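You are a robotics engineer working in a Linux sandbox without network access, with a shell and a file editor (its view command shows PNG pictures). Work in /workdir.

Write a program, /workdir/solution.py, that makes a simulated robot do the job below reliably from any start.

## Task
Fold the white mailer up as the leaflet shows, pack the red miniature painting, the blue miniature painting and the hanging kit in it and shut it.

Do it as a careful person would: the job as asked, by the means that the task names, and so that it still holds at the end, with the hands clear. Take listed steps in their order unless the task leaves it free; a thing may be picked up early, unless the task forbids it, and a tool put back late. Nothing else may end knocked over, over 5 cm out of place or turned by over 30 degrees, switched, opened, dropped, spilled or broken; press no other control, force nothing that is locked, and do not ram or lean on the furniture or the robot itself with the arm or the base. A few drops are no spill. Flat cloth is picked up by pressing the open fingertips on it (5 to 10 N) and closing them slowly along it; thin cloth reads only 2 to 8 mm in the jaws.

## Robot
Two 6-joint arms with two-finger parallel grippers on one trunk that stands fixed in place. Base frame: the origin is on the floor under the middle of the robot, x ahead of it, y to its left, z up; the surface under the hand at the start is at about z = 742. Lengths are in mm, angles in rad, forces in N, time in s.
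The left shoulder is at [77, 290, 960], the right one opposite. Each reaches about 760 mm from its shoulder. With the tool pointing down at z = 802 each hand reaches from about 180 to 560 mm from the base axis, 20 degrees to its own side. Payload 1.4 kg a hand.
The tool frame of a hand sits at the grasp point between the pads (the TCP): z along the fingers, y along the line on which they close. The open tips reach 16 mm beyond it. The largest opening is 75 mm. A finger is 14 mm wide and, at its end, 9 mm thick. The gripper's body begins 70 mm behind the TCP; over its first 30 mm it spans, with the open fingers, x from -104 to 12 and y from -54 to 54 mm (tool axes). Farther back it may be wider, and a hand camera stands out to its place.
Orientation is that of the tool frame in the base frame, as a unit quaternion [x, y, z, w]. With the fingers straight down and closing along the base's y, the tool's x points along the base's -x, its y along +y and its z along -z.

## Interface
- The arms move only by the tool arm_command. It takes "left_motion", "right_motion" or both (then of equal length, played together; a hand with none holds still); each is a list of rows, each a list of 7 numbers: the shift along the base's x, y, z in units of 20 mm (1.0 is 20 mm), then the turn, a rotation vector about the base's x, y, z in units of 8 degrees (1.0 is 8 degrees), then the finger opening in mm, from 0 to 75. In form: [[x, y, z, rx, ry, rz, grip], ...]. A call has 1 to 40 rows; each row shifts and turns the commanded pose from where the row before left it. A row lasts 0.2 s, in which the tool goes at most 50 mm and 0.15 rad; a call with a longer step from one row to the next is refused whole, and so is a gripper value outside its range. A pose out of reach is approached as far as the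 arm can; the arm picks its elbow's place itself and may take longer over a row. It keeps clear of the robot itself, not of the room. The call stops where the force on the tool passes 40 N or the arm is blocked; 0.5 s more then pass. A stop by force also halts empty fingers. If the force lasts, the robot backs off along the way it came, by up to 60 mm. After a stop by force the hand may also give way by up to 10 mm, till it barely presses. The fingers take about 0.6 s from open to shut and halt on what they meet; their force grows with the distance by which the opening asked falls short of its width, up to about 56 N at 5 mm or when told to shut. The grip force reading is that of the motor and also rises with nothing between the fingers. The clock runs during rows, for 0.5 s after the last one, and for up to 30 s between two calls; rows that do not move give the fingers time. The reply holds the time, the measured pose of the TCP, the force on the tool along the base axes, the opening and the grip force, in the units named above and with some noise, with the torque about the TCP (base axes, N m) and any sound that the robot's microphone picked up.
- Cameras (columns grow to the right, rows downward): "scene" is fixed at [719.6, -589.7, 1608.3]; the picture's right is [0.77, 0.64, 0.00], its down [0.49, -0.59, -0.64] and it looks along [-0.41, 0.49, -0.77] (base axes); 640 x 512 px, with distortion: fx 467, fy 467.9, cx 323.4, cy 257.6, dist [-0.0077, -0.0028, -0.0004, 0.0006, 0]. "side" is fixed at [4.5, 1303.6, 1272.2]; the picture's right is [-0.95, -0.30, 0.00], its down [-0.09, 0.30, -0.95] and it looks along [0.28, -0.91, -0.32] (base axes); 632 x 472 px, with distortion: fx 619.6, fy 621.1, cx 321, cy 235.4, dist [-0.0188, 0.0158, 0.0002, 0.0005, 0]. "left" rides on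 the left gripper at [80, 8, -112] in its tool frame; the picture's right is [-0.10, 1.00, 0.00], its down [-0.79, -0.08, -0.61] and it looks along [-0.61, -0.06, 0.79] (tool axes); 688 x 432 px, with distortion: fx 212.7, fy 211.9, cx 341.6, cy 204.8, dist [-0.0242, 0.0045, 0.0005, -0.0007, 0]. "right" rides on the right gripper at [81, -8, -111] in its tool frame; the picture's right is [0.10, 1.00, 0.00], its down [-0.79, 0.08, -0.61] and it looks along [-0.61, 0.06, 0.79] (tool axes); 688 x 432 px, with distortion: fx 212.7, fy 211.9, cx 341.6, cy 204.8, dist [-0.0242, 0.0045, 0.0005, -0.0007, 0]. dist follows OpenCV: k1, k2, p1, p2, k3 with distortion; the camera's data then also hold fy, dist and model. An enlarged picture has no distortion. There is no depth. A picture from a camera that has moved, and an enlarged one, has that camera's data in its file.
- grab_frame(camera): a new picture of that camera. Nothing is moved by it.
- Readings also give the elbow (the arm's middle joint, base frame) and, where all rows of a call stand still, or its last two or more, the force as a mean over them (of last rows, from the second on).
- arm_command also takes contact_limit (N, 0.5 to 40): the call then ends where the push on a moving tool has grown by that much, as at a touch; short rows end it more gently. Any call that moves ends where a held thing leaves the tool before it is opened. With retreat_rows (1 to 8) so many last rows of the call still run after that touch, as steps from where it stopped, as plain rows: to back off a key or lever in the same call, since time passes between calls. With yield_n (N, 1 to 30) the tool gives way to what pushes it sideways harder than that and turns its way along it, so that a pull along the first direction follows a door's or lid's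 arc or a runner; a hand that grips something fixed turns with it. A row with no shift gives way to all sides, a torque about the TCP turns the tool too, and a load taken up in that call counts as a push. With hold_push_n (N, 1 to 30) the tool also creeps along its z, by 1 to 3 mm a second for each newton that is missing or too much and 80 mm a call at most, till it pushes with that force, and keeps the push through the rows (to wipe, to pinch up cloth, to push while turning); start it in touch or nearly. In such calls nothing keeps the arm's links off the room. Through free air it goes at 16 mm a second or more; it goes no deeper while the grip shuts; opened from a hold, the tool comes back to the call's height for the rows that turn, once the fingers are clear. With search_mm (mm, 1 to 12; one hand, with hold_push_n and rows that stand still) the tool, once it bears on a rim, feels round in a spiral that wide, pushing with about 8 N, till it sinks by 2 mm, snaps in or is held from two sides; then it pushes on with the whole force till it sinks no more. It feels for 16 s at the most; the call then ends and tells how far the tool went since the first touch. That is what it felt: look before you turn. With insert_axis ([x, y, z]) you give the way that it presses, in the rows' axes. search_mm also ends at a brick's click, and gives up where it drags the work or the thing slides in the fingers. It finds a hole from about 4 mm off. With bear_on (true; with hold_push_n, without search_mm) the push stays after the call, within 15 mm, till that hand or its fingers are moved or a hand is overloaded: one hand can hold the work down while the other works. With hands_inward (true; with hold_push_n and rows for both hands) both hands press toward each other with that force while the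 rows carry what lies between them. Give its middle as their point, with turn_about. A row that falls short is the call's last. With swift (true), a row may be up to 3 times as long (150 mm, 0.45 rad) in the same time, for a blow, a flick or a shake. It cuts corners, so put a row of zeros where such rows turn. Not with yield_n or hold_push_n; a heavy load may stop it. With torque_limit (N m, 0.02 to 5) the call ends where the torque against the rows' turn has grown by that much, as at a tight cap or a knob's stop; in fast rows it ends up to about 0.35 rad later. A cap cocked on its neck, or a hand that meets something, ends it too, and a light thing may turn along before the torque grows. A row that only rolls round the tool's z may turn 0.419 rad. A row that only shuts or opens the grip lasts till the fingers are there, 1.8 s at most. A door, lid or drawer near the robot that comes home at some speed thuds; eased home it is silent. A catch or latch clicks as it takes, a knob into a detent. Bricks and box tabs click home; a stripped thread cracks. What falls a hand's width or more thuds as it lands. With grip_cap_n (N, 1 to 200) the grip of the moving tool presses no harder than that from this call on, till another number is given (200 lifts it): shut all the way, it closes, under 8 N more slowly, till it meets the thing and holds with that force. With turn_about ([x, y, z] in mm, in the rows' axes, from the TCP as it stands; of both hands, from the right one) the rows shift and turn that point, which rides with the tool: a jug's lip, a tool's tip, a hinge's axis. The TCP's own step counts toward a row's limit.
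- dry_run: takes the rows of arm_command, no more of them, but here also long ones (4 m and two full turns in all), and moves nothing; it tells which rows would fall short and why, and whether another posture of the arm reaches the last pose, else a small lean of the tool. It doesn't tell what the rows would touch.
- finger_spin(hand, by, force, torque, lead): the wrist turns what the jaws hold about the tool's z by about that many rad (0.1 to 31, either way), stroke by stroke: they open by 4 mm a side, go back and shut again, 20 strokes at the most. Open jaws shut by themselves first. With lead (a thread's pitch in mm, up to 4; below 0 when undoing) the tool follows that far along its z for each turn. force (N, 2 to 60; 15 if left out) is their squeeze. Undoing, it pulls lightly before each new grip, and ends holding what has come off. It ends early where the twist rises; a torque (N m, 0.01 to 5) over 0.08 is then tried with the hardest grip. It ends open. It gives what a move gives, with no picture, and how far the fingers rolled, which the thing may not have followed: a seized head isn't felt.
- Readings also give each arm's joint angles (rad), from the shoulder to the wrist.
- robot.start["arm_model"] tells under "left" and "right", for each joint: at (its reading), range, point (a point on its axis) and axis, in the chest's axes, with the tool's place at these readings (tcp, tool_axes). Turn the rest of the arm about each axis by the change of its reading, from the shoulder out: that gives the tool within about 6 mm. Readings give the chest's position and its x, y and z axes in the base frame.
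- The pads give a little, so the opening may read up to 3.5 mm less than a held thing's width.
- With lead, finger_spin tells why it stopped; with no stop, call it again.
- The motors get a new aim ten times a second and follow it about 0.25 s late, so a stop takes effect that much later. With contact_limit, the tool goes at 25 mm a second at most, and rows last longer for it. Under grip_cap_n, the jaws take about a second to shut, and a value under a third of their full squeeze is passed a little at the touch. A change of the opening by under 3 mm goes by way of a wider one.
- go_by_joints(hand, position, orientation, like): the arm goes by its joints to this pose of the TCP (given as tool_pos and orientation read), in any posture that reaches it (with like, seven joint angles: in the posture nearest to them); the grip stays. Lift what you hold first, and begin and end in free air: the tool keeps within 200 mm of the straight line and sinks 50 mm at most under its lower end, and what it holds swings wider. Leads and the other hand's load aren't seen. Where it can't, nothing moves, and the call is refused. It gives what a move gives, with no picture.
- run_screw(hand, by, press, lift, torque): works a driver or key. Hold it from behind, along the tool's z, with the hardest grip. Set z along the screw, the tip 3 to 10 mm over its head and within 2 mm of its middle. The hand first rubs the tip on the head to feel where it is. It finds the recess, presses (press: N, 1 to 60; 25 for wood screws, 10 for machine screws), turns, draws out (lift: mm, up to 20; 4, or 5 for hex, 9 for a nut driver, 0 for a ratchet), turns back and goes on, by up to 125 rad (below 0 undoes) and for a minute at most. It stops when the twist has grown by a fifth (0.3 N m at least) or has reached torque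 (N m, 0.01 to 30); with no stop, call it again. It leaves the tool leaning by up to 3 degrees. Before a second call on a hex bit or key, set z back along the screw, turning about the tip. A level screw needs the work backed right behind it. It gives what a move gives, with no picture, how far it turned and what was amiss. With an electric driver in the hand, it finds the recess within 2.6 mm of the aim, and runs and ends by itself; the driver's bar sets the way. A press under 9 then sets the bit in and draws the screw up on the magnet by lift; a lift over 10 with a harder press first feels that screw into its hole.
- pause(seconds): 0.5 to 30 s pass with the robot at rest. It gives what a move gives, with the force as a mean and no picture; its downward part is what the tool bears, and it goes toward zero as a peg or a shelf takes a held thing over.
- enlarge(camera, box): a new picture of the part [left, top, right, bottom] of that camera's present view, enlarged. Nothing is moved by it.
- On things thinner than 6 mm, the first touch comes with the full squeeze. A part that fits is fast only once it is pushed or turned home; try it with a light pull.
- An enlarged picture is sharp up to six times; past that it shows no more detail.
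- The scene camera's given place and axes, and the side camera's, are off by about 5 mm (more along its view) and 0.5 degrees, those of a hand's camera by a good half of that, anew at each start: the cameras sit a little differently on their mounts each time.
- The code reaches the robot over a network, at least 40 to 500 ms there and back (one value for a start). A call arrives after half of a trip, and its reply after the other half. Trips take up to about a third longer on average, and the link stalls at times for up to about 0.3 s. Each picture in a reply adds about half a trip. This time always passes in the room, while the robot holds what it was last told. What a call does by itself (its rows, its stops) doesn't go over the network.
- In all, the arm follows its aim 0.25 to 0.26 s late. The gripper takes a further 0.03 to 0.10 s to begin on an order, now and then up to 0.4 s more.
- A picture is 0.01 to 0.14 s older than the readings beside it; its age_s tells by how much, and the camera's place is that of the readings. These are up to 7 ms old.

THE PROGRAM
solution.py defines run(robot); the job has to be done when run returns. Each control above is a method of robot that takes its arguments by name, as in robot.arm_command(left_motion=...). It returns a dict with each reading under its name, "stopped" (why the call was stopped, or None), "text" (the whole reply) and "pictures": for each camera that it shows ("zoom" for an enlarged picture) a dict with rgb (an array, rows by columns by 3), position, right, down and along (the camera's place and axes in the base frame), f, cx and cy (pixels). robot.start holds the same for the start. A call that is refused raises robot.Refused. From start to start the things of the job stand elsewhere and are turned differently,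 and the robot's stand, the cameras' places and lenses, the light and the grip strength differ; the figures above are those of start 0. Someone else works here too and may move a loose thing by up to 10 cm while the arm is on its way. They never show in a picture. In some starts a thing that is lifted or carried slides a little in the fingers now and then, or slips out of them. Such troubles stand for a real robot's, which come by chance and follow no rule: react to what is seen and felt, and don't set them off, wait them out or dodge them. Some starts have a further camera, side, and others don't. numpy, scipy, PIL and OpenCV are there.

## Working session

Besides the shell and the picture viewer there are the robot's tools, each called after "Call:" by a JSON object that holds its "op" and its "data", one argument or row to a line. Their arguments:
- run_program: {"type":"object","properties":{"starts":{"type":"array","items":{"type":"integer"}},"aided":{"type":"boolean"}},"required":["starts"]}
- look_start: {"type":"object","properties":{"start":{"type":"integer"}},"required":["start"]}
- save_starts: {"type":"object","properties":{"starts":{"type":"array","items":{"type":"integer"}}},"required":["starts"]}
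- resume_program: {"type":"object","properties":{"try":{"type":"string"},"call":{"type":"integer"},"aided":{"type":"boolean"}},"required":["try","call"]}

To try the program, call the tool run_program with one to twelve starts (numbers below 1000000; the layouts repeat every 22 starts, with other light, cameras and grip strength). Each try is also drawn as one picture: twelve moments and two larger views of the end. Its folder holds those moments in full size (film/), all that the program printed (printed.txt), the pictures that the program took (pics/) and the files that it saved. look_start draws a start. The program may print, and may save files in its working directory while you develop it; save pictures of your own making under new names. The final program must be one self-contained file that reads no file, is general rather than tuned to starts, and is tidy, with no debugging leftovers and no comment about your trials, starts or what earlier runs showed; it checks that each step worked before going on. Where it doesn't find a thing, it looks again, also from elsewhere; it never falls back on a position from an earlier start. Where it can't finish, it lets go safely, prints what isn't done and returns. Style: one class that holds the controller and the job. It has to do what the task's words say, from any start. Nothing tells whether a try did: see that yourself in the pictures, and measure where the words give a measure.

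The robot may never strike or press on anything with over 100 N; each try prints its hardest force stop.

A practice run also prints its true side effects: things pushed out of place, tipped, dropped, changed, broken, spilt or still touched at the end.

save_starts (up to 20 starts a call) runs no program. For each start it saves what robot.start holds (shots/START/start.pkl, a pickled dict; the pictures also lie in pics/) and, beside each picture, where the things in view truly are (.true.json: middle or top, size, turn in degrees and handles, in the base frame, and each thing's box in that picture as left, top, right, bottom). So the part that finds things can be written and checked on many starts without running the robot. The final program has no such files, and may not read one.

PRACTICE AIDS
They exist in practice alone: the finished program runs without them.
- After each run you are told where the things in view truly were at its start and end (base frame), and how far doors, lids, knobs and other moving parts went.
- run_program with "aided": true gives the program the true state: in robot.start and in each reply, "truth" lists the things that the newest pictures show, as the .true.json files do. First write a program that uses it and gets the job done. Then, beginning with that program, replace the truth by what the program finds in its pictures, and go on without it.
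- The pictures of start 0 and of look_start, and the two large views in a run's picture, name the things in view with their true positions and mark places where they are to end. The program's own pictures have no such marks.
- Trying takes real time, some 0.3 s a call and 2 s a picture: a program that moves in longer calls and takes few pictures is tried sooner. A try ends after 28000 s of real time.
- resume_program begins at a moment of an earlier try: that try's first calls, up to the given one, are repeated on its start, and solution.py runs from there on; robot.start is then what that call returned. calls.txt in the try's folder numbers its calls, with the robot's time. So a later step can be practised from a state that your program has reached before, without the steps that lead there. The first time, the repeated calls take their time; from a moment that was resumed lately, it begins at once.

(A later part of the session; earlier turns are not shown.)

```bash
cd /workdir; ls; python3 dev/sm.py 089; wc -l src/*.py
```

```text
dev
pics
runs
shots
solution.py
src
start0
summ.py
v
w
46(L2): cal18 b h F111 dr walls(89,85,-15,-15) dr dr be99/-26 {L8 ev229 s0.61 [ 2. -1. 0.] rfe-15:+10} fe92/-15 be99/98 fe92/93 n89 cl {L14 ev242 s0.58 [ 1. -1. 0.] lbe90:+8 lt94:-26} cl r in b in h in w101/0 w101/101 T51 <<The mailer is folded, packed and shut.>> END look lw=101 lo=90 F=86? B=88? L=94? ro=90 T=85? rw=101 | dM [-1.6 0.7 -1.1]
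48(L4): cal18 cal12 [66 None ['heard: thud, thud']] cal12 <<Stopped: the cameras could not be matched with the arms. Not>> [87 None ['right hand out of reach, approached as far as the arm can: row] END 
50(L6): cal18 r b h F104 dr dr {L4 ev271 s0.92 [ 1. -2. -0.] F69:+8} walls(89,84,-16,-16) dr dr be99/-20 fe92/-16 be98/97 fe92/91 n88 cl {L15 ev231 s0.54 [-0. -0. 0.] lt91:-33} cl {L18 ev181 s0.46 [-1. 1. -1.] rbe90:+8 rt80:-22 ri99:-9} {L19 ev394 s0.50 [-2. 1. -0.] rt80:+10 ri99:-9} r in {L20 ev449 s0.54 [-2. 1. 0.] rt80:+10 ri99:-9} b in {L21 ev447 s0.53 [ 0. 1. -0.] rt80:+10 ri99:-9} h in {L22 ev438 s0.55 [-0. 1. -0.] rt80:+10 ri99:-9} {L23 ev201 s0.48 [-0. -0. -1.] rt80:+10 ri99:-9} w101/0 {L24 ev184 s0.48 [-0. 0. -1.] rt80:+10 ri99:-9} {L25 ev403 s0.56 [-0. 1. -1.] rt80:+10 ri99:-9} {L26 ev169 s0.53 [-0. 1. -1.] rt80:+10 ri99:-9} w101/101 {L27 ev180 s0.56 [-0. 1. -0.] rt80:+10 ri99:-9} T50 {L28 ev168 s0.63 [-1. 1. -0.] rt80:+10 ri99:-9} {L29 ev370 s0.60 [-0. -1. -0.] rt80:+10 ri99:-9} {L30 ev320 s0.69 [-0. 2. -1.] rt80:+10 ri99:-9} <<The mailer is folded, packed and shut.>> END look F=88? ro=90 lo=90 B=88? rw=101 lw=100 L=94? T=85? | dM [ 0.2 -1.6 0.6]
52(L8): cal17 r r r h F110 dr dr {L4 ev293 s0.93 [-2. -3. -1.]} walls(92,84,-25,-25) dr dr be100/-22 fe93/-25 be100/99 fe93/93 n88 cl {L15 ev232 s0.60 [ 0. -2. -0.] lbe90:+8 lt94:-25} cl {L17 ev146 s0.43 [-1. -1. -1.] rbe90:+10 rt94:-35} r in b in h in {L22 ev159 s0.42 [-0. 1. -0.]} w101/0 w101/102 T52 <<The mailer is folded, packed and shut.>> END look F=87? ro=90 lo=90 B=87? rw=101 L=95? T=84? lw=102 | dM [1. 0.1 0.2]
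54(L10): cal18 b b h F104 dr dr {L4 ev483 s0.84 [-2. -4. -1.]} dr {L5 ev262 s0.92 [-4. -3. -1.] F70:+10} {L6 ev407 s0.63 [-3. -1. -1.]} walls(92,86,-27,-27) dr dr be99/-32 fe92/-27 be99/98 fe92/93 n88 cl {L16 ev211 s0.64 [ 0. -2. -0.] lbe90:+9 lt91:-30} cl {L19 ev165 s0.46 [-1. -2. -1.] rbe90:+8 rt90:-27} r in b in h in w101/0 w101/102 T51 <<The mailer is folded, packed and shut.>> END look ro=90 F=87? rw=101 B=88? lo=90 L=95? lw=102 T=84? | dM [0.8 2.4 0.4]
56(L12): cal18 r b h F110 dr {L3 ev278 s0.92 [-2. -3. -1.] F70:+9} walls(89,85,-16,-16) dr dr be100/-24 {L8 ev252 s0.57 [1. 0. 0.] rfe-16:+14} fe95/-16 be99/99 fe95/94 n88 [257 stopped in row 20 (left hand): the force on the tool passed its limi] cl {L15 ev235 s0.67 [ 1. -0. -0.] lbe90:+10 lt94:-21} cl {L17 ev145 s0.44 [-1. 1. -1.] rbe90:+8 rt90:-36} r in b in h in w102/0 w102/102 T53 <<The mailer is folded, packed and shut.>> END look rw=101? L=95? B=87? lo=90 ro=90 T=84? F=86? lw=101 | dM [-0.1 -1.7 0.6]
57(L13): cal18 r h F120 dr dr {L4 ev222 s0.90 [-3. -2. -0.] F70:+9} walls(92,85,-25,-25) dr dr be100/-22 fe95/-24 be100/93 fe95/95 n89 n76 n89 cl {L18 ev190 s0.58 [ 0. -1. -0.] lt95:-24} cl {L20 ev151 s0.38 [-1. 0. -1.] rfe90:+8 rbe90:+10 rt94:-35} r in b in {L23 ev306 s0.41 [0. 0. 0.]} h h in {L24 ev305 s0.40 [-0. 1. -0.]} {L25 ev165 s0.39 [-2. -2. -1.]} w102/0 {L26 ev157 s0.33 [-1. 2. -1.]} {L27 ev304 s0.34 [ 0. -0. -1.]} w102/102 {L28 ev153 s0.42 [-1. -0. 0.]} T51 {L30 ev273 s0.41 [-1. 5. 0.] B86:+3} <<The mailer is folded, packed and shut.>> END look ro=90 F=87? B=89? rw=101? L=94? lo=90 T=86? lw=101 | dM [ 1.2 2.6 -0.2]
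58(L14): cal18 r h F116 dr walls(92,82,-25,-25) dr dr be96/-18 {L9 ev262 s0.61 [3. 0. 1.] rfe-25:+24} fe95/-25 be96/96 fe94/94 n88 cl {L15 ev204 s0.62 [1. 1. 1.] lt93:-30} cl {L17 ev130 s0.26 [ 4. -0. -0.] rt90:-35 ri90:+13} {L18 ev290 s0.41 [-1. 1. 1.]} r in {L19 ev325 s0.40 [-0. 1. 1.]} b in {L20 ev309 s0.40 [-0. 1. 0.]} h in {L21 ev311 s0.42 [0. 1. 0.]} {L22 ev119 s0.28 [ 4. -7. -0.]} w102/0 {L23 ev137 s0.30 [ 6. -3. 0.]} {L24 ev285 s0.30 [-0. 5. 3.]} w102/102 T52 {L27 ev212 s0.33 [1. 4. 3.]} {L28 ev225 s0.42 [1. 3. 0.]} <<The mailer is folded, packed and shut.>> END look lw=102 F=87? lo=90 L=96? T=83? B=87? rw=101? ro=90 | dM [-0.9 -2.8 -0.2]
59(L15): cal18 r b h F114 dr dr {L4 ev254 s0.82 [-0. -1. -0.] F70:+10} walls(94,83,-33,-33) dr dr be100/-15 fe93/-33 be99/97 fe93/93 n88 cl {L15 ev213 s0.60 [-1. -0. 0.] lbe90:+8 lt94:-28} cl {L18 ev119 s0.39 [-1. -2. 0.] rbe90:+10 rt95:-14 ri86:+8} r in b in h in w102/0 {L24 ev130 s0.38 [ 0. -0. 0.]} w101/101 T50 <<The mailer is folded, packed and shut.>> END look lo=90 F=88? ro=90 lw=101 B=89? L=94? T=86? rw=101 | dM [ 0.6 -1. -0.5]
60(L16): cal18 r b h F110 dr dr walls(89,84,-16,-16) dr dr be99/-20 fe91/-16 be99/98 fe91/93 n89 n76 n90 cl {L17 ev211 s0.49 [ 1. -2. 0.] lbe90:+8 lt89:-22} cl {L20 ev194 s0.36 [ 1. -2. 1.] rbe90:+8 rt94:-35} r in b in h in {L25 ev171 s0.36 [-0. 1. 1.]} w102/0 w101/101 T51 <<The mailer is folded, packed and shut.>> END look ro=90 F=87? B=88? lo=90 rw=101 L=95? T=84? lw=101 | dM [-0.1 2. -0.4]
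61(L17): cal18 h h h F119 dr {L3 ev260 s0.92 [ 0. -4. 0.]} walls(95,82,-35,-35) dr dr be99/-18 {L8 ev255 s0.63 [ 3. 0. -0.]} fe92/-35 be99/98 fe91/93 n88 cl {L14 ev220 s0.59 [ 2. -1. 0.] lbe90:+10 lt94:-28} cl {L16 ev143 s0.39 [ 2. -1. 0.] rt94:-32 ri86:+16} r in b in h h in {L21 ev156 s0.31 [ 4. -2. -0.]} w101/0 {L22 ev146 s0.23 [ 4. 1. -0.]} {L22 ev278 s0.26 [ 3. 2. -0.] B86:+3} {L23 ev319 s0.37 [2. 2. 2.]} w101/102 T51 <<The mailer is folded, packed and shut.>> END look lo=90 F=87? lw=101 B=87? L=95? T=84? ro=90 rw=101 | dM [-0.8 2.1 -0.6]
62(L18): cal18 b h F107 dr dr {L4 ev51 s0.17 [ 5. -35. -10.]} {L4 ev101 s0.17 [ 15. -27. -9.]} {L4 ev112 s0.14 [ 16. -28. -9.]} <<Stopped: the mailer is not to be seen. Not done: standing th>> END look F=53 lw=-1? L=3? | dM [-1.9 0.4 0.3]
  145 src/a_head.py
  299 src/b_ctl.py
  282 src/c_eye.py
   72 src/d_cal.py
  506 src/e_fold.py
  152 src/e_goods.py
  141 src/f_lid.py
   46 src/g_job.py
 1643 total
```

```bash
cd /workdir; cat src/a_head.py src/b_ctl.py
```

```text
"""Folds the white mailer, packs the two paintings and the hanging kit into it and shuts it.

Room frame: x to the robot's right, y ahead of it, z up from the table (mm, degrees).
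Mailer frame: origin under the middle of its floor, x to its right wall, y to its back wall.
"""
import contextlib
import itertools
import re
from collections import namedtuple

import cv2
import numpy as np
from scipy.ndimage import map_coordinates
from scipy.signal import fftconvolve
from scipy.spatial.distance import cdist
from scipy.spatial.transform import Rotation


def rot(vector):
    return cv2.Rodrigues(np.array(vector, float))[0]


def unrot(matrix):
    return Rotation.from_matrix(matrix[:3, :3]).as_rotvec()


def spin(axis, degrees):
    return rot(np.eye(3)['xyz'.index(axis)] * np.radians(degrees))


def pose(turn, place):
    matrix = np.eye(4)
    matrix[:3, :3], matrix[:3, 3] = turn, place
    return matrix


def flat(x, y, heading=0.0):
    """A pose on the table."""
    return pose(spin('z', heading), (x, y, 0))


def up(height):
    return pose(np.eye(3), (0, 0, height))


def unflat(matrix):
    return np.array([matrix[0, 3], matrix[1, 3], np.degrees(np.arctan2(matrix[1, 0], matrix[0, 0]))])


def carry(matrix, points):
    return np.asarray(points, float) @ matrix[:3, :3].T + matrix[:3, 3]


def polar(radius, degrees):
    return radius * np.array([np.cos(np.radians(degrees)), np.sin(np.radians(degrees))])


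def wrap(degrees, period=360):
    return (degrees + period / 2) % period - period / 2


def refine(misses, guess, rounds, soft):
    """Least squares that heeds misses beyond `soft` less and less. Gives the fit, its misses and its weight matrix."""
    guess = np.array(guess, float)
    for _ in range(rounds):
        now = misses(guess)
        heed = 1 / np.sqrt(1 + (now / soft) ** 2)
        slopes = np.array([(misses(guess + 0.01 * unit) - now) * 100 * heed for unit in np.eye(len(guess))])
        weight = slopes @ slopes.T + 1e-6 * np.eye(len(guess))
        guess -= np.linalg.solve(weight, slopes @ (now * heed))
    return guess, misses(guess), weight


def mirrored(half):
    return half + [(-x, y) for x, y in half[::-1] if x]


inv = np.linalg.inv
norm = np.linalg.norm

HANDS = ('left', 'right')
SIGN = {'left': -1, 'right': 1}
OTHER = {'left': 'right', 'right': 'left'}
ROOM = pose(spin('z', -90), (0, 0, 742))  # the room frame in the robot's base frame
JOINTS = [0, 1, 3, 4, 5, 6]
SPRINGS = np.array([80, 80, 80, 10, 10, 10])  # stiffness of the joints, N m per rad
FRICTION = np.radians([.15, .35, .22, .25, .23, .2])  # the lag that their friction causes
DOWN = np.array([[0., -1, 0], [-1, 0, 0], [0, 0, -1]])  # fingers down, camera toward the robot
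TIP = 16.0  # from the TCP to the fingertips
PAD = 8.4  # thickness of a fingertip
CARD = 2.8
WALL = 73.0

# Where the mailer is worked on: x, y and heading.
SIDEWAYS = (150, 420, 90)
STRAIGHT = (0, 388, 0)
CLOSE_BY = (0, 350, 0)
REST = ((265, 365, 200), 25, 5, -5)  # where the right hand rests and looks from: place, lean, pitch and roll

# The blank, panel by panel: parent, a point of the crease, its axis, outline when flat.
PANELS = {
    'floor': (None, (0, 0), (1, 0), mirrored([(93.5, -56.5), (93.5, 56.5)])),
    'front': ('floor', (0, -56.5), (-1, 0), mirrored(
        [(0, -118.6), (5.4, -120), (9.6, -124), (11.1, -129.6), (90.3, -129.6), (90.3, -56.5)])),
    'back': ('floor', (0, 56.5), (1, 0), mirrored([(90.3, 56.5), (90.3, 130.2)])),
    'lid': ('back', (0, 130), (1, 0), mirrored([(82.6, 130), (82.6, 240.5)])),
    'flap': ('lid', (0, 240.5), (1, 0), mirrored(
        [(77.3, 240.5), (77.3, 286.3), (76, 293), (71.3, 300.7), (64, 305.6), (55, 307.3)]))}
SIDE_PANELS = {
    'front ear': ('front', 90, [(90, -127.5), (117.5, -125.8), (142.2, -111.8), (142.2, -64.2), (138.3, -60.3),
                                (90, -60.3)]),
    'back ear': ('back', 90, [(90, 60.3), (138.3, 60.3), (142.2, 64.2), (142.2, 111.8), (117.5, 125.8), (90, 127.5)]),
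    'outer': ('floor', 93.5, [(93.5, -58), (166.5, -58), (166.5, 58), (93.5, 58)]),
    'top': ('outer', 166.5, [(166.5, -53.7), (173, -53.7), (173, 53.7), (166.5, 53.7)]),
    'inner': ('top', 173, [(173, -53.5), (244, -50.7), (244, -41), (247, -38.5), (247, -21), (244, -18.5),
                           (244, 18.5), (247, 21), (247, 38.5), (244, 41), (244, 50.7), (173, 53.5)]),
    'wing': ('lid', 82.6, [(82.6, 132.8), (92.7, 134.3), (105, 139), (113, 144), (121, 150.6), (135, 164.8),
                           (146, 179.6), (145.8, 210.8), (82.6, 233.6)])}
PANELS.update({
    f'{hand} {name}': (f'{hand} {parent}' if parent in SIDE_PANELS else parent, (SIGN[hand] * crease, 0),
                       (0, -SIGN[hand]), [(SIGN[hand] * x, y) for x, y in outline][::SIGN[hand]])
    for hand in HANDS for name, (parent, crease, outline) in SIDE_PANELS.items()})
LID_PANELS = ['lid', 'flap', 'left wing', 'right wing']

PLAY = {'front': (-4, 120), 'back': (40, 100), 'lid': (-12, 104), 'flap': (-12, 130), 'ear': (-76, 130),
        'outer': (-2, 94), 'top': (-2, 100), 'inner': (-2, 112), 'wing': (-8, 130)}  # the angles that creases may have

# Points on the card's edges in a view: panel, place in the blank, pixel, outward direction, and whether they are clear.
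Contour = namedtuple('Contour', 'panels points pixels outward clear')

# The mailer as views show it: how well they bear it out, the share of its outline found, its pose and its creases.
Fit = namedtuple('Fit', 'evidence share box bend')

# A stop on a hand's way: pose, opening, the force to push with, and where that force acts
# (how far across the jaws, and how far behind the fingertips).
Stop = namedtuple('Stop', 'pose opening push across behind', defaults=(None, (0, 0, 0), 0.0, 0.0))

# What is packed, in this order: size, and colour (hue, its spread, least saturation).
GOODS = {'red miniature painting': ((75, 52, 16), (0, 16, 110)),
         'blue miniature painting': ((75, 52, 16), (217, 25, 80)),
         'hanging kit': ((70, 44, 16), (50, 10, 130))}
LEANS = (0, 12, -12, 24, -24, 36)  # of a hand that takes one of them, along its length
PACKING_LEANS = (18, 12, 24)


class Failure(Exception):
    """A step cannot be done."""


class Packer:
    """The controller of both arms, their eyes, and the job."""

    def __init__(self, robot):
        self.robot = robot
        self.reading = {key: value for key, value in robot.start.items() if key != 'pictures'}
        self.chain = {hand: self.read_chain(robot.start, hand) for hand in HANDS}
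        self.errors = {hand: np.zeros(24) for hand in HANDS}
        self.command = {hand: self.read_pose(hand) for hand in HANDS}
        self.grip = {hand: min(75.0, self.reading[f'{hand}_width']) for hand in HANDS}
        self.droop = {hand: np.zeros(6) for hand in HANDS}
        self.adrift = set()  # hands whose call ended early, so that their commanded pose is known only roughly
        self.box = None  # the mailer's pose
        self.bend = dict.fromkeys(PANELS, 0.0)  # the angle of each panel's crease
        self.chart, self.rim_panel, self.rim_point, self.rim_direction = self.survey()
        self.goods = {}  # the poses of the goods that lie on the table
        self.load = None  # the hand that holds one of them, its name, and the grasp
        self.clicks = 0

    # ------------------------------------------------------------ kinematics

    @staticmethod
    def read_chain(start, hand):
        model = start['arm_model'][hand]
        chest = inv(ROOM) @ pose(np.eye(3), start['chest position'])
        axes = np.array(model['axis'], float)[JOINTS] @ chest[:3, :3].T
        tool = pose(Rotation.from_matrix(np.array(model['tool_axes']).T).as_matrix(), model['tcp'])
        return {'at': np.array(model['at'])[JOINTS], 'range': np.array(model['range'])[JOINTS],
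                'points': carry(chest, np.array(model['point'])[JOINTS]),
                'axes': axes / norm(axes, axis=1)[:, None], 'tool': chest @ tool}

    def forward(self, hand, joints):
        """The tool's pose, the joints' axes and a point on each, as the motors have them."""
        chain, link, axes, points = self.chain[hand], np.eye(4), [], []
        for axis, point, angle in zip(chain['axes'], chain['points'], joints - chain['at']):
            axes.append(link[:3, :3] @ axis)
            points.append(carry(link, point))
            turn = rot(axis * angle)
            link = link @ pose(turn, point - turn @ point)
        return link @ chain['tool'], np.array(axes), np.array(points)

    def inverse(self, hand, goal, joints=None):
        """Joint angles for a pose, and the miss that is left."""
        limits = self.chain[hand]['range']
        joints = np.array([0.5, 0.5, 1.4, 1.0, 1.55, 0.5]) if joints is None else joints.copy()
        for _ in range(60):
            tool, axes, points = self.forward(hand, joints)
            miss = np.r_[goal[:3, 3] - tool[:3, 3], 200 * unrot(goal[:3, :3] @ tool[:3, :3].T)]
            if norm(miss) < 0.05:
                break
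            jacobian = np.vstack([np.cross(axes, tool[:3, 3] - points).T, 200 * axes.T])
            step = np.linalg.solve(jacobian.T @ jacobian + 25 * np.eye(6), jacobian.T @ miss)
            before = joints
            joints = np.clip(joints + step * min(1, 0.4 / np.abs(step).max()), limits[:, 0] + .06, limits[:, 1] - .06)
            if np.abs(joints - before).max() < 1e-4:
                break
        return joints, norm(miss)

    def true_pose(self, hand, joints, errors=None):
        """The tool's pose with the joints' offsets, their sag and the shoulder's misplacement."""
        errors = self.errors[hand] if errors is None else errors
        tool, axes, points = self.forward(hand, joints)
        order = np.arange(6)[:, None]
        levers = (carry(tool, (-44, 0, -110)) - points + (order < 3) * (points[3] - points)
                  + (order < 2) * 1.3 * (points[2] - points))
        load = (axes * np.cross(levers, (0, 0, -1))).sum(1) / 100
        turn, middle = rot(np.radians(errors[12:15])), np.array([0, 400, 0])
        shoulder = pose(turn, middle - turn @ middle + errors[15:18])
        return shoulder @ self.forward(hand, joints + np.radians(errors[:6] + errors[6:12] * load))[0]

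    def read_pose(self, hand):
        turn = Rotation.from_quat(self.reading[f'{hand}_orientation']).as_matrix()
        return inv(ROOM) @ pose(turn, self.reading[f'{hand}_tool_pos'])

    def read_joints(self, hand):
        return self.inverse(hand, self.read_pose(hand), np.array(self.reading[f'{hand}_joint angles'])[JOINTS])[0]

    def where(self, hand):
        return self.true_pose(hand, self.read_joints(hand))

    def motor_joints(self, hand, goal):
        """The readings at which the tool truly is at the goal, or as near as it gets, and the miss."""
        joints, asked = None, goal
        for _ in range(3):
            joints, miss = self.inverse(hand, asked, joints)
            asked = goal @ inv(self.true_pose(hand, joints)) @ self.forward(hand, joints)[0]
        return joints, miss

    def wind_up(self, hand, joints, push, across, behind):
        """How far beyond their angles the soft joints must be sent for a fingertip to push with a force."""
        tool, axes, points = self.forward(hand, joints)
        return np.cross(axes, carry(tool, (0, -SIGN[hand] * across, TIP - behind)) - points) @ push / 1000 / SPRINGS

    def order_pose(self, hand, joints):
        limits = self.chain[hand]['range']
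        return self.forward(hand, np.clip(joints, limits[:, 0] + .06, limits[:, 1] - .06))[0]

    def wound(self, hand, stop):
        """The pose that a hand is sent to for a stop."""
        joints = self.inverse(hand, stop.pose)[0]
        return self.order_pose(hand, joints + self.wind_up(hand, joints, stop.push, stop.across, stop.behind))

    @staticmethod
    def aim(hand, place, lean=0.0, pitch=0.0, roll=0.0, across=0.0, back=0.0):
        """A tool pose, written for the right hand and mirrored for the left.

        The fingertips point inward by lean and ahead by pitch; roll turns the camera outward. The point that
        comes to the place lies level with the tips, `across` from the middle of the jaws (outward at roll 0)
        and `back` toward the camera.
        """
        turn = spin('y', lean) @ spin('x', pitch) @ spin('z', roll) @ DOWN
        goal = pose(turn, np.array(place, float) - turn @ (back, -across, TIP))
        return goal if hand == 'right' else np.diag([-1., 1, 1, 1]) @ goal @ np.diag([1., -1, 1, 1])

    @staticmethod
    def finger_points(opening, spacing=9):
        points = []
        for z in np.arange(TIP, -67, -spacing):
            slope = np.interp(-z, (-16, 15, 37, 49), (-6, -35, -59, -98))
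            thick = np.interp(-z, (-16, 55), (PAD, 21))
            points += [(x, side * (opening / 2 + depth), z) for side in (-1, 1) for depth in (0, thick)
                       for x in np.linspace(slope, 6, int((6 - slope) / spacing) + 2)]
        return np.array(points)

    def hull(self, hand, goal, opening):
        """The arm at a pose as parts made of balls (middles, radius); None if it is out of reach."""
        joints, miss = self.inverse(hand, goal)
        if miss > 1:
            return None
        _, axes, points = self.forward(hand, joints)

        def block(low, high):
            return carry(goal, list(itertools.product(*(np.linspace(a, b, int((b - a) / 15) + 2)
                                                        for a, b in zip(low, high)))))

        return {'fingers': (carry(goal, self.finger_points(opening)), 0),
                'body': (block((-101, -51, -97), (9, 51, -73)), 4),
                'camera': (block((76, -17, -134), (100, 17, -110)), 4),
                'bracket': (carry(goal, np.linspace((-20, 0, -150), (80, 0, -135), 8)), 10),
                'motor': (carry(goal, np.linspace((-44, 0, -110), (-44, 0, -200), 7)), 32),
                'wrist': (np.r_[np.linspace(points[4] - 20 * axes[4], points[4], 3),
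                                np.linspace(points[3] - 20 * axes[3], points[3] + 20 * axes[3], 4)], 35),
                'forearm': (np.linspace(points[2], points[3], 12), 30)}

    @staticmethod
    def gap(one, other):
        """The distance between two hulls."""
        return min(cdist(a, b).min() - r - s for a, r in one.values() for b, s in other.values())

    @staticmethod
    def trunk_gap(hull):
        low, high = np.array([-400, -110, 98]), np.array([400, 145, 131])
        return min(norm(np.maximum(0, np.maximum(low - points, points - high)), axis=1).min() - radius
                   for part, (points, radius) in hull.items() if part != 'forearm')

    def margin(self, hand, goal, opening=0):
        """How much room an arm has at a pose: to the trunk, to the table and to its joints' ends."""
        hull = self.hull(hand, goal, opening)
        if hull is None:
            return -99.0
        joints, (low, high) = self.inverse(hand, goal)[0], self.chain[hand]['range'].T
        return min(self.trunk_gap(hull) - 18, 3 * np.degrees(np.minimum(joints - low, high - joints).min() - .06),
                   *(points[:, 2].min() - radius for part, (points, radius) in hull.items() if part != 'fingers'))

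    # ------------------------------------------------------------ motion

    def call(self, control, **arguments):
        reply = getattr(self.robot, control)(**arguments)
        self.reading.update({key: value for key, value in reply.items() if key != 'pictures'})
        self.clicks += reply['text'].count('click')
        return reply

    def rows(self, hand, stops, step, turn):
        """The rows that lead through the stops, each with the number of its stop."""
        rows, here, grip = [], self.command[hand], self.grip[hand]
        for number, (goal, opening) in enumerate(stops):
            grip = grip if opening is None else opening
            shift = ROOM[:3, :3] @ (goal[:3, 3] - here[:3, 3])
            twist = ROOM[:3, :3] @ unrot(goal[:3, :3] @ here[:3, :3].T)
            count = int(max(1, np.ceil(norm(shift) / step), np.ceil(norm(twist) / turn)))
            row = [*(shift / count / 20).tolist(), *(np.degrees(twist) / count / 8).tolist(), float(grip)]
            rows += [(row, number)] * count
            here = goal
        return rows

    def play(self, stops, step=30, turn=0.13, **options):
        """Takes the motors through their stops; False if the call ended early.

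        Card that leaves the jaws ends a call too, and then the hands go on to the stops that are left.
        """
        rows = {hand: self.rows(hand, path, step, turn) for hand, path in stops.items()}
        count = max(map(len, rows.values()))
        rows = {hand: part + [([0.0] * 6 + part[-1][0][6:], part[-1][1])] * (count - len(part))
                for hand, part in rows.items()}
        for first in range(0, count, 40):
            motions = {f'{hand}_motion': [row for row, _ in part[first:first + 40]] for hand, part in rows.items()}
            reply = self.call('arm_command', **motions, **options)
            short = re.search(r'\(row (\d+):[^)]*short by', reply['text'])
            ended = short or re.search(r'row (\d+)', reply['stopped'] or '')
            done = min(count, first + (int(ended[1]) if ended else 40))
            for hand, part in rows.items():
                for row, _ in part[first:done]:
                    twist, shift = np.radians(row[3:6]) * 8 @ ROOM[:3, :3], 20 * np.array(row[:3]) @ ROOM[:3, :3]
                    self.command[hand] = pose(rot(twist) @ self.command[hand][:3, :3], self.command[hand][:3, 3] + shift)
                    self.grip[hand] = row[6]
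            if reply['stopped']:
                self.command, self.adrift = {hand: self.read_pose(hand) for hand in HANDS}, set(HANDS)
            if short or reply['stopped']:
                self.adrift |= set(stops)
                return 'left the tool' in (reply['stopped'] or '') and self.play(
                    {hand: path[rows[hand][done - 1][1]:] for hand, path in stops.items()}, step, turn, **options)
        return True

    def orders(self, hand, path, frame=np.eye(4)):
        """For each stop: the joint angles that are wanted, those to be sent to get them, and the opening."""
        orders, before = [], self.read_joints(hand)
        for stop in path if isinstance(path, list) else [path]:
            stop = Stop(*stop) if isinstance(stop, tuple) else Stop(stop)
            wanted, miss = self.motor_joints(hand, frame @ stop.pose)
            if miss > 30:
                raise Failure(f'a place is out of reach of the {hand} hand')
            wind_up = self.wind_up(hand, wanted, frame[:3, :3] @ stop.push, stop.across, stop.behind)
            orders.append((wanted, wanted + self.lag(hand, wanted - before) + wind_up, stop.opening))
            before = wanted
        return orders

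    def move(self, paths, frame=np.eye(4), settle=0, **options):
        """Moves hands through true poses, given in the frame. A stop is a pose or a Stop."""
        orders = {hand: self.orders(hand, path, frame) for hand, path in paths.items()}
        arrived = self.play({hand: [(self.order_pose(hand, sent), opening) for _, sent, opening in part]
                             for hand, part in orders.items()}, **options)
        for _ in range(settle):
            late = {}
            for hand, (*_, (wanted, sent, _)) in orders.items():
                if norm((self.forward(hand, wanted)[0] - self.read_pose(hand))[:3, 3]) > 1.2:
                    sent += wanted - self.read_joints(hand)
                    late[hand] = [(self.order_pose(hand, sent), None)]
            arrived = arrived and (not late or self.play(late))
        return arrived

    def way(self, hand, stop, frame=np.eye(4)):
        """Stops on the straight way to a goal, with the wrist turning as its joints allow."""
        stop = Stop(*stop) if isinstance(stop, tuple) else Stop(stop)
        here, goal = self.where(hand), frame @ stop.pose
        start, end = self.read_joints(hand), self.motor_joints(hand, goal)[0]
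        return [Stop(pose(self.true_pose(hand, start + share * (end - start))[:3, :3],
                          here[:3, 3] + share * (goal - here)[:3, 3]), stop.opening)
                for share in np.linspace(0, 1, int(np.abs(end - start).max() / 0.8) + 2)[1:]]

    def travel(self, goals, frame=np.eye(4), **options):
        """Takes free hands straight to their goals."""
        for hand in goals:
            expected = self.order_pose(hand, self.read_joints(hand) + self.droop[hand])
            if hand in self.adrift or norm((expected - self.command[hand])[:3, 3]) > 8:
                self.anchor(hand)
        return self.move({hand: self.way(hand, stop, frame) for hand, stop in goals.items()},
                         step=45, turn=0.14, **options)

    def can_do(self, *turns):
        """Asks the robot whether the hands could take these turns, each a hand and its stops, one after the other."""
        motions = {f'{hand}_motion': [] for hand in HANDS}
        for hand, path in turns:
            try:
                stops = [(self.order_pose(hand, sent), 0) for _, sent, _ in self.orders(hand, path)]
            except Failure:
                return False
            rows = [row for row, _ in self.rows(hand, stops, 1000, 3)]
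            motions[f'{hand}_motion'] += rows
            motions[f'{OTHER[hand]}_motion'] += [[0.0] * 7] * len(rows)
        return 'short' not in self.call('dry_run', **motions)['text']

    def lag(self, hand, travel):
        """By how much the joints, held back by friction and weight, end short of their orders."""
        return self.droop[hand] + FRICTION * np.tanh(travel / 0.004)

    def anchor(self, hand):
        """Orders a free hand to its own place in absolute terms, so that its commanded pose is known exactly."""
        goal = self.order_pose(hand, self.read_joints(hand) + self.droop[hand])
        place = ROOM @ goal
        self.call('go_by_joints', hand=hand, position=place[:3, 3].tolist(),
                  orientation=Rotation.from_matrix(place[:3, :3]).as_quat().tolist(),
                  like=self.reading[f'{hand}_joint angles'])
        self.command[hand] = goal
        self.adrift -= {hand}

    def shift(self, offsets, opening=None, **options):
        """Moves hands by offsets in the room, from where they were last sent."""
        return self.play({hand: [(pose(np.eye(3), offset) @ self.command[hand], opening)]
                          for hand, offset in offsets.items()}, **options)

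    def jaws(self, hand, opening, force=200):
        """Opens or shuts the jaws and tells how wide they then are."""
        self.play({hand: [(self.command[hand], opening)] * 2}, grip_cap_n=force)
        return self.reading[f'{hand}_width']
```

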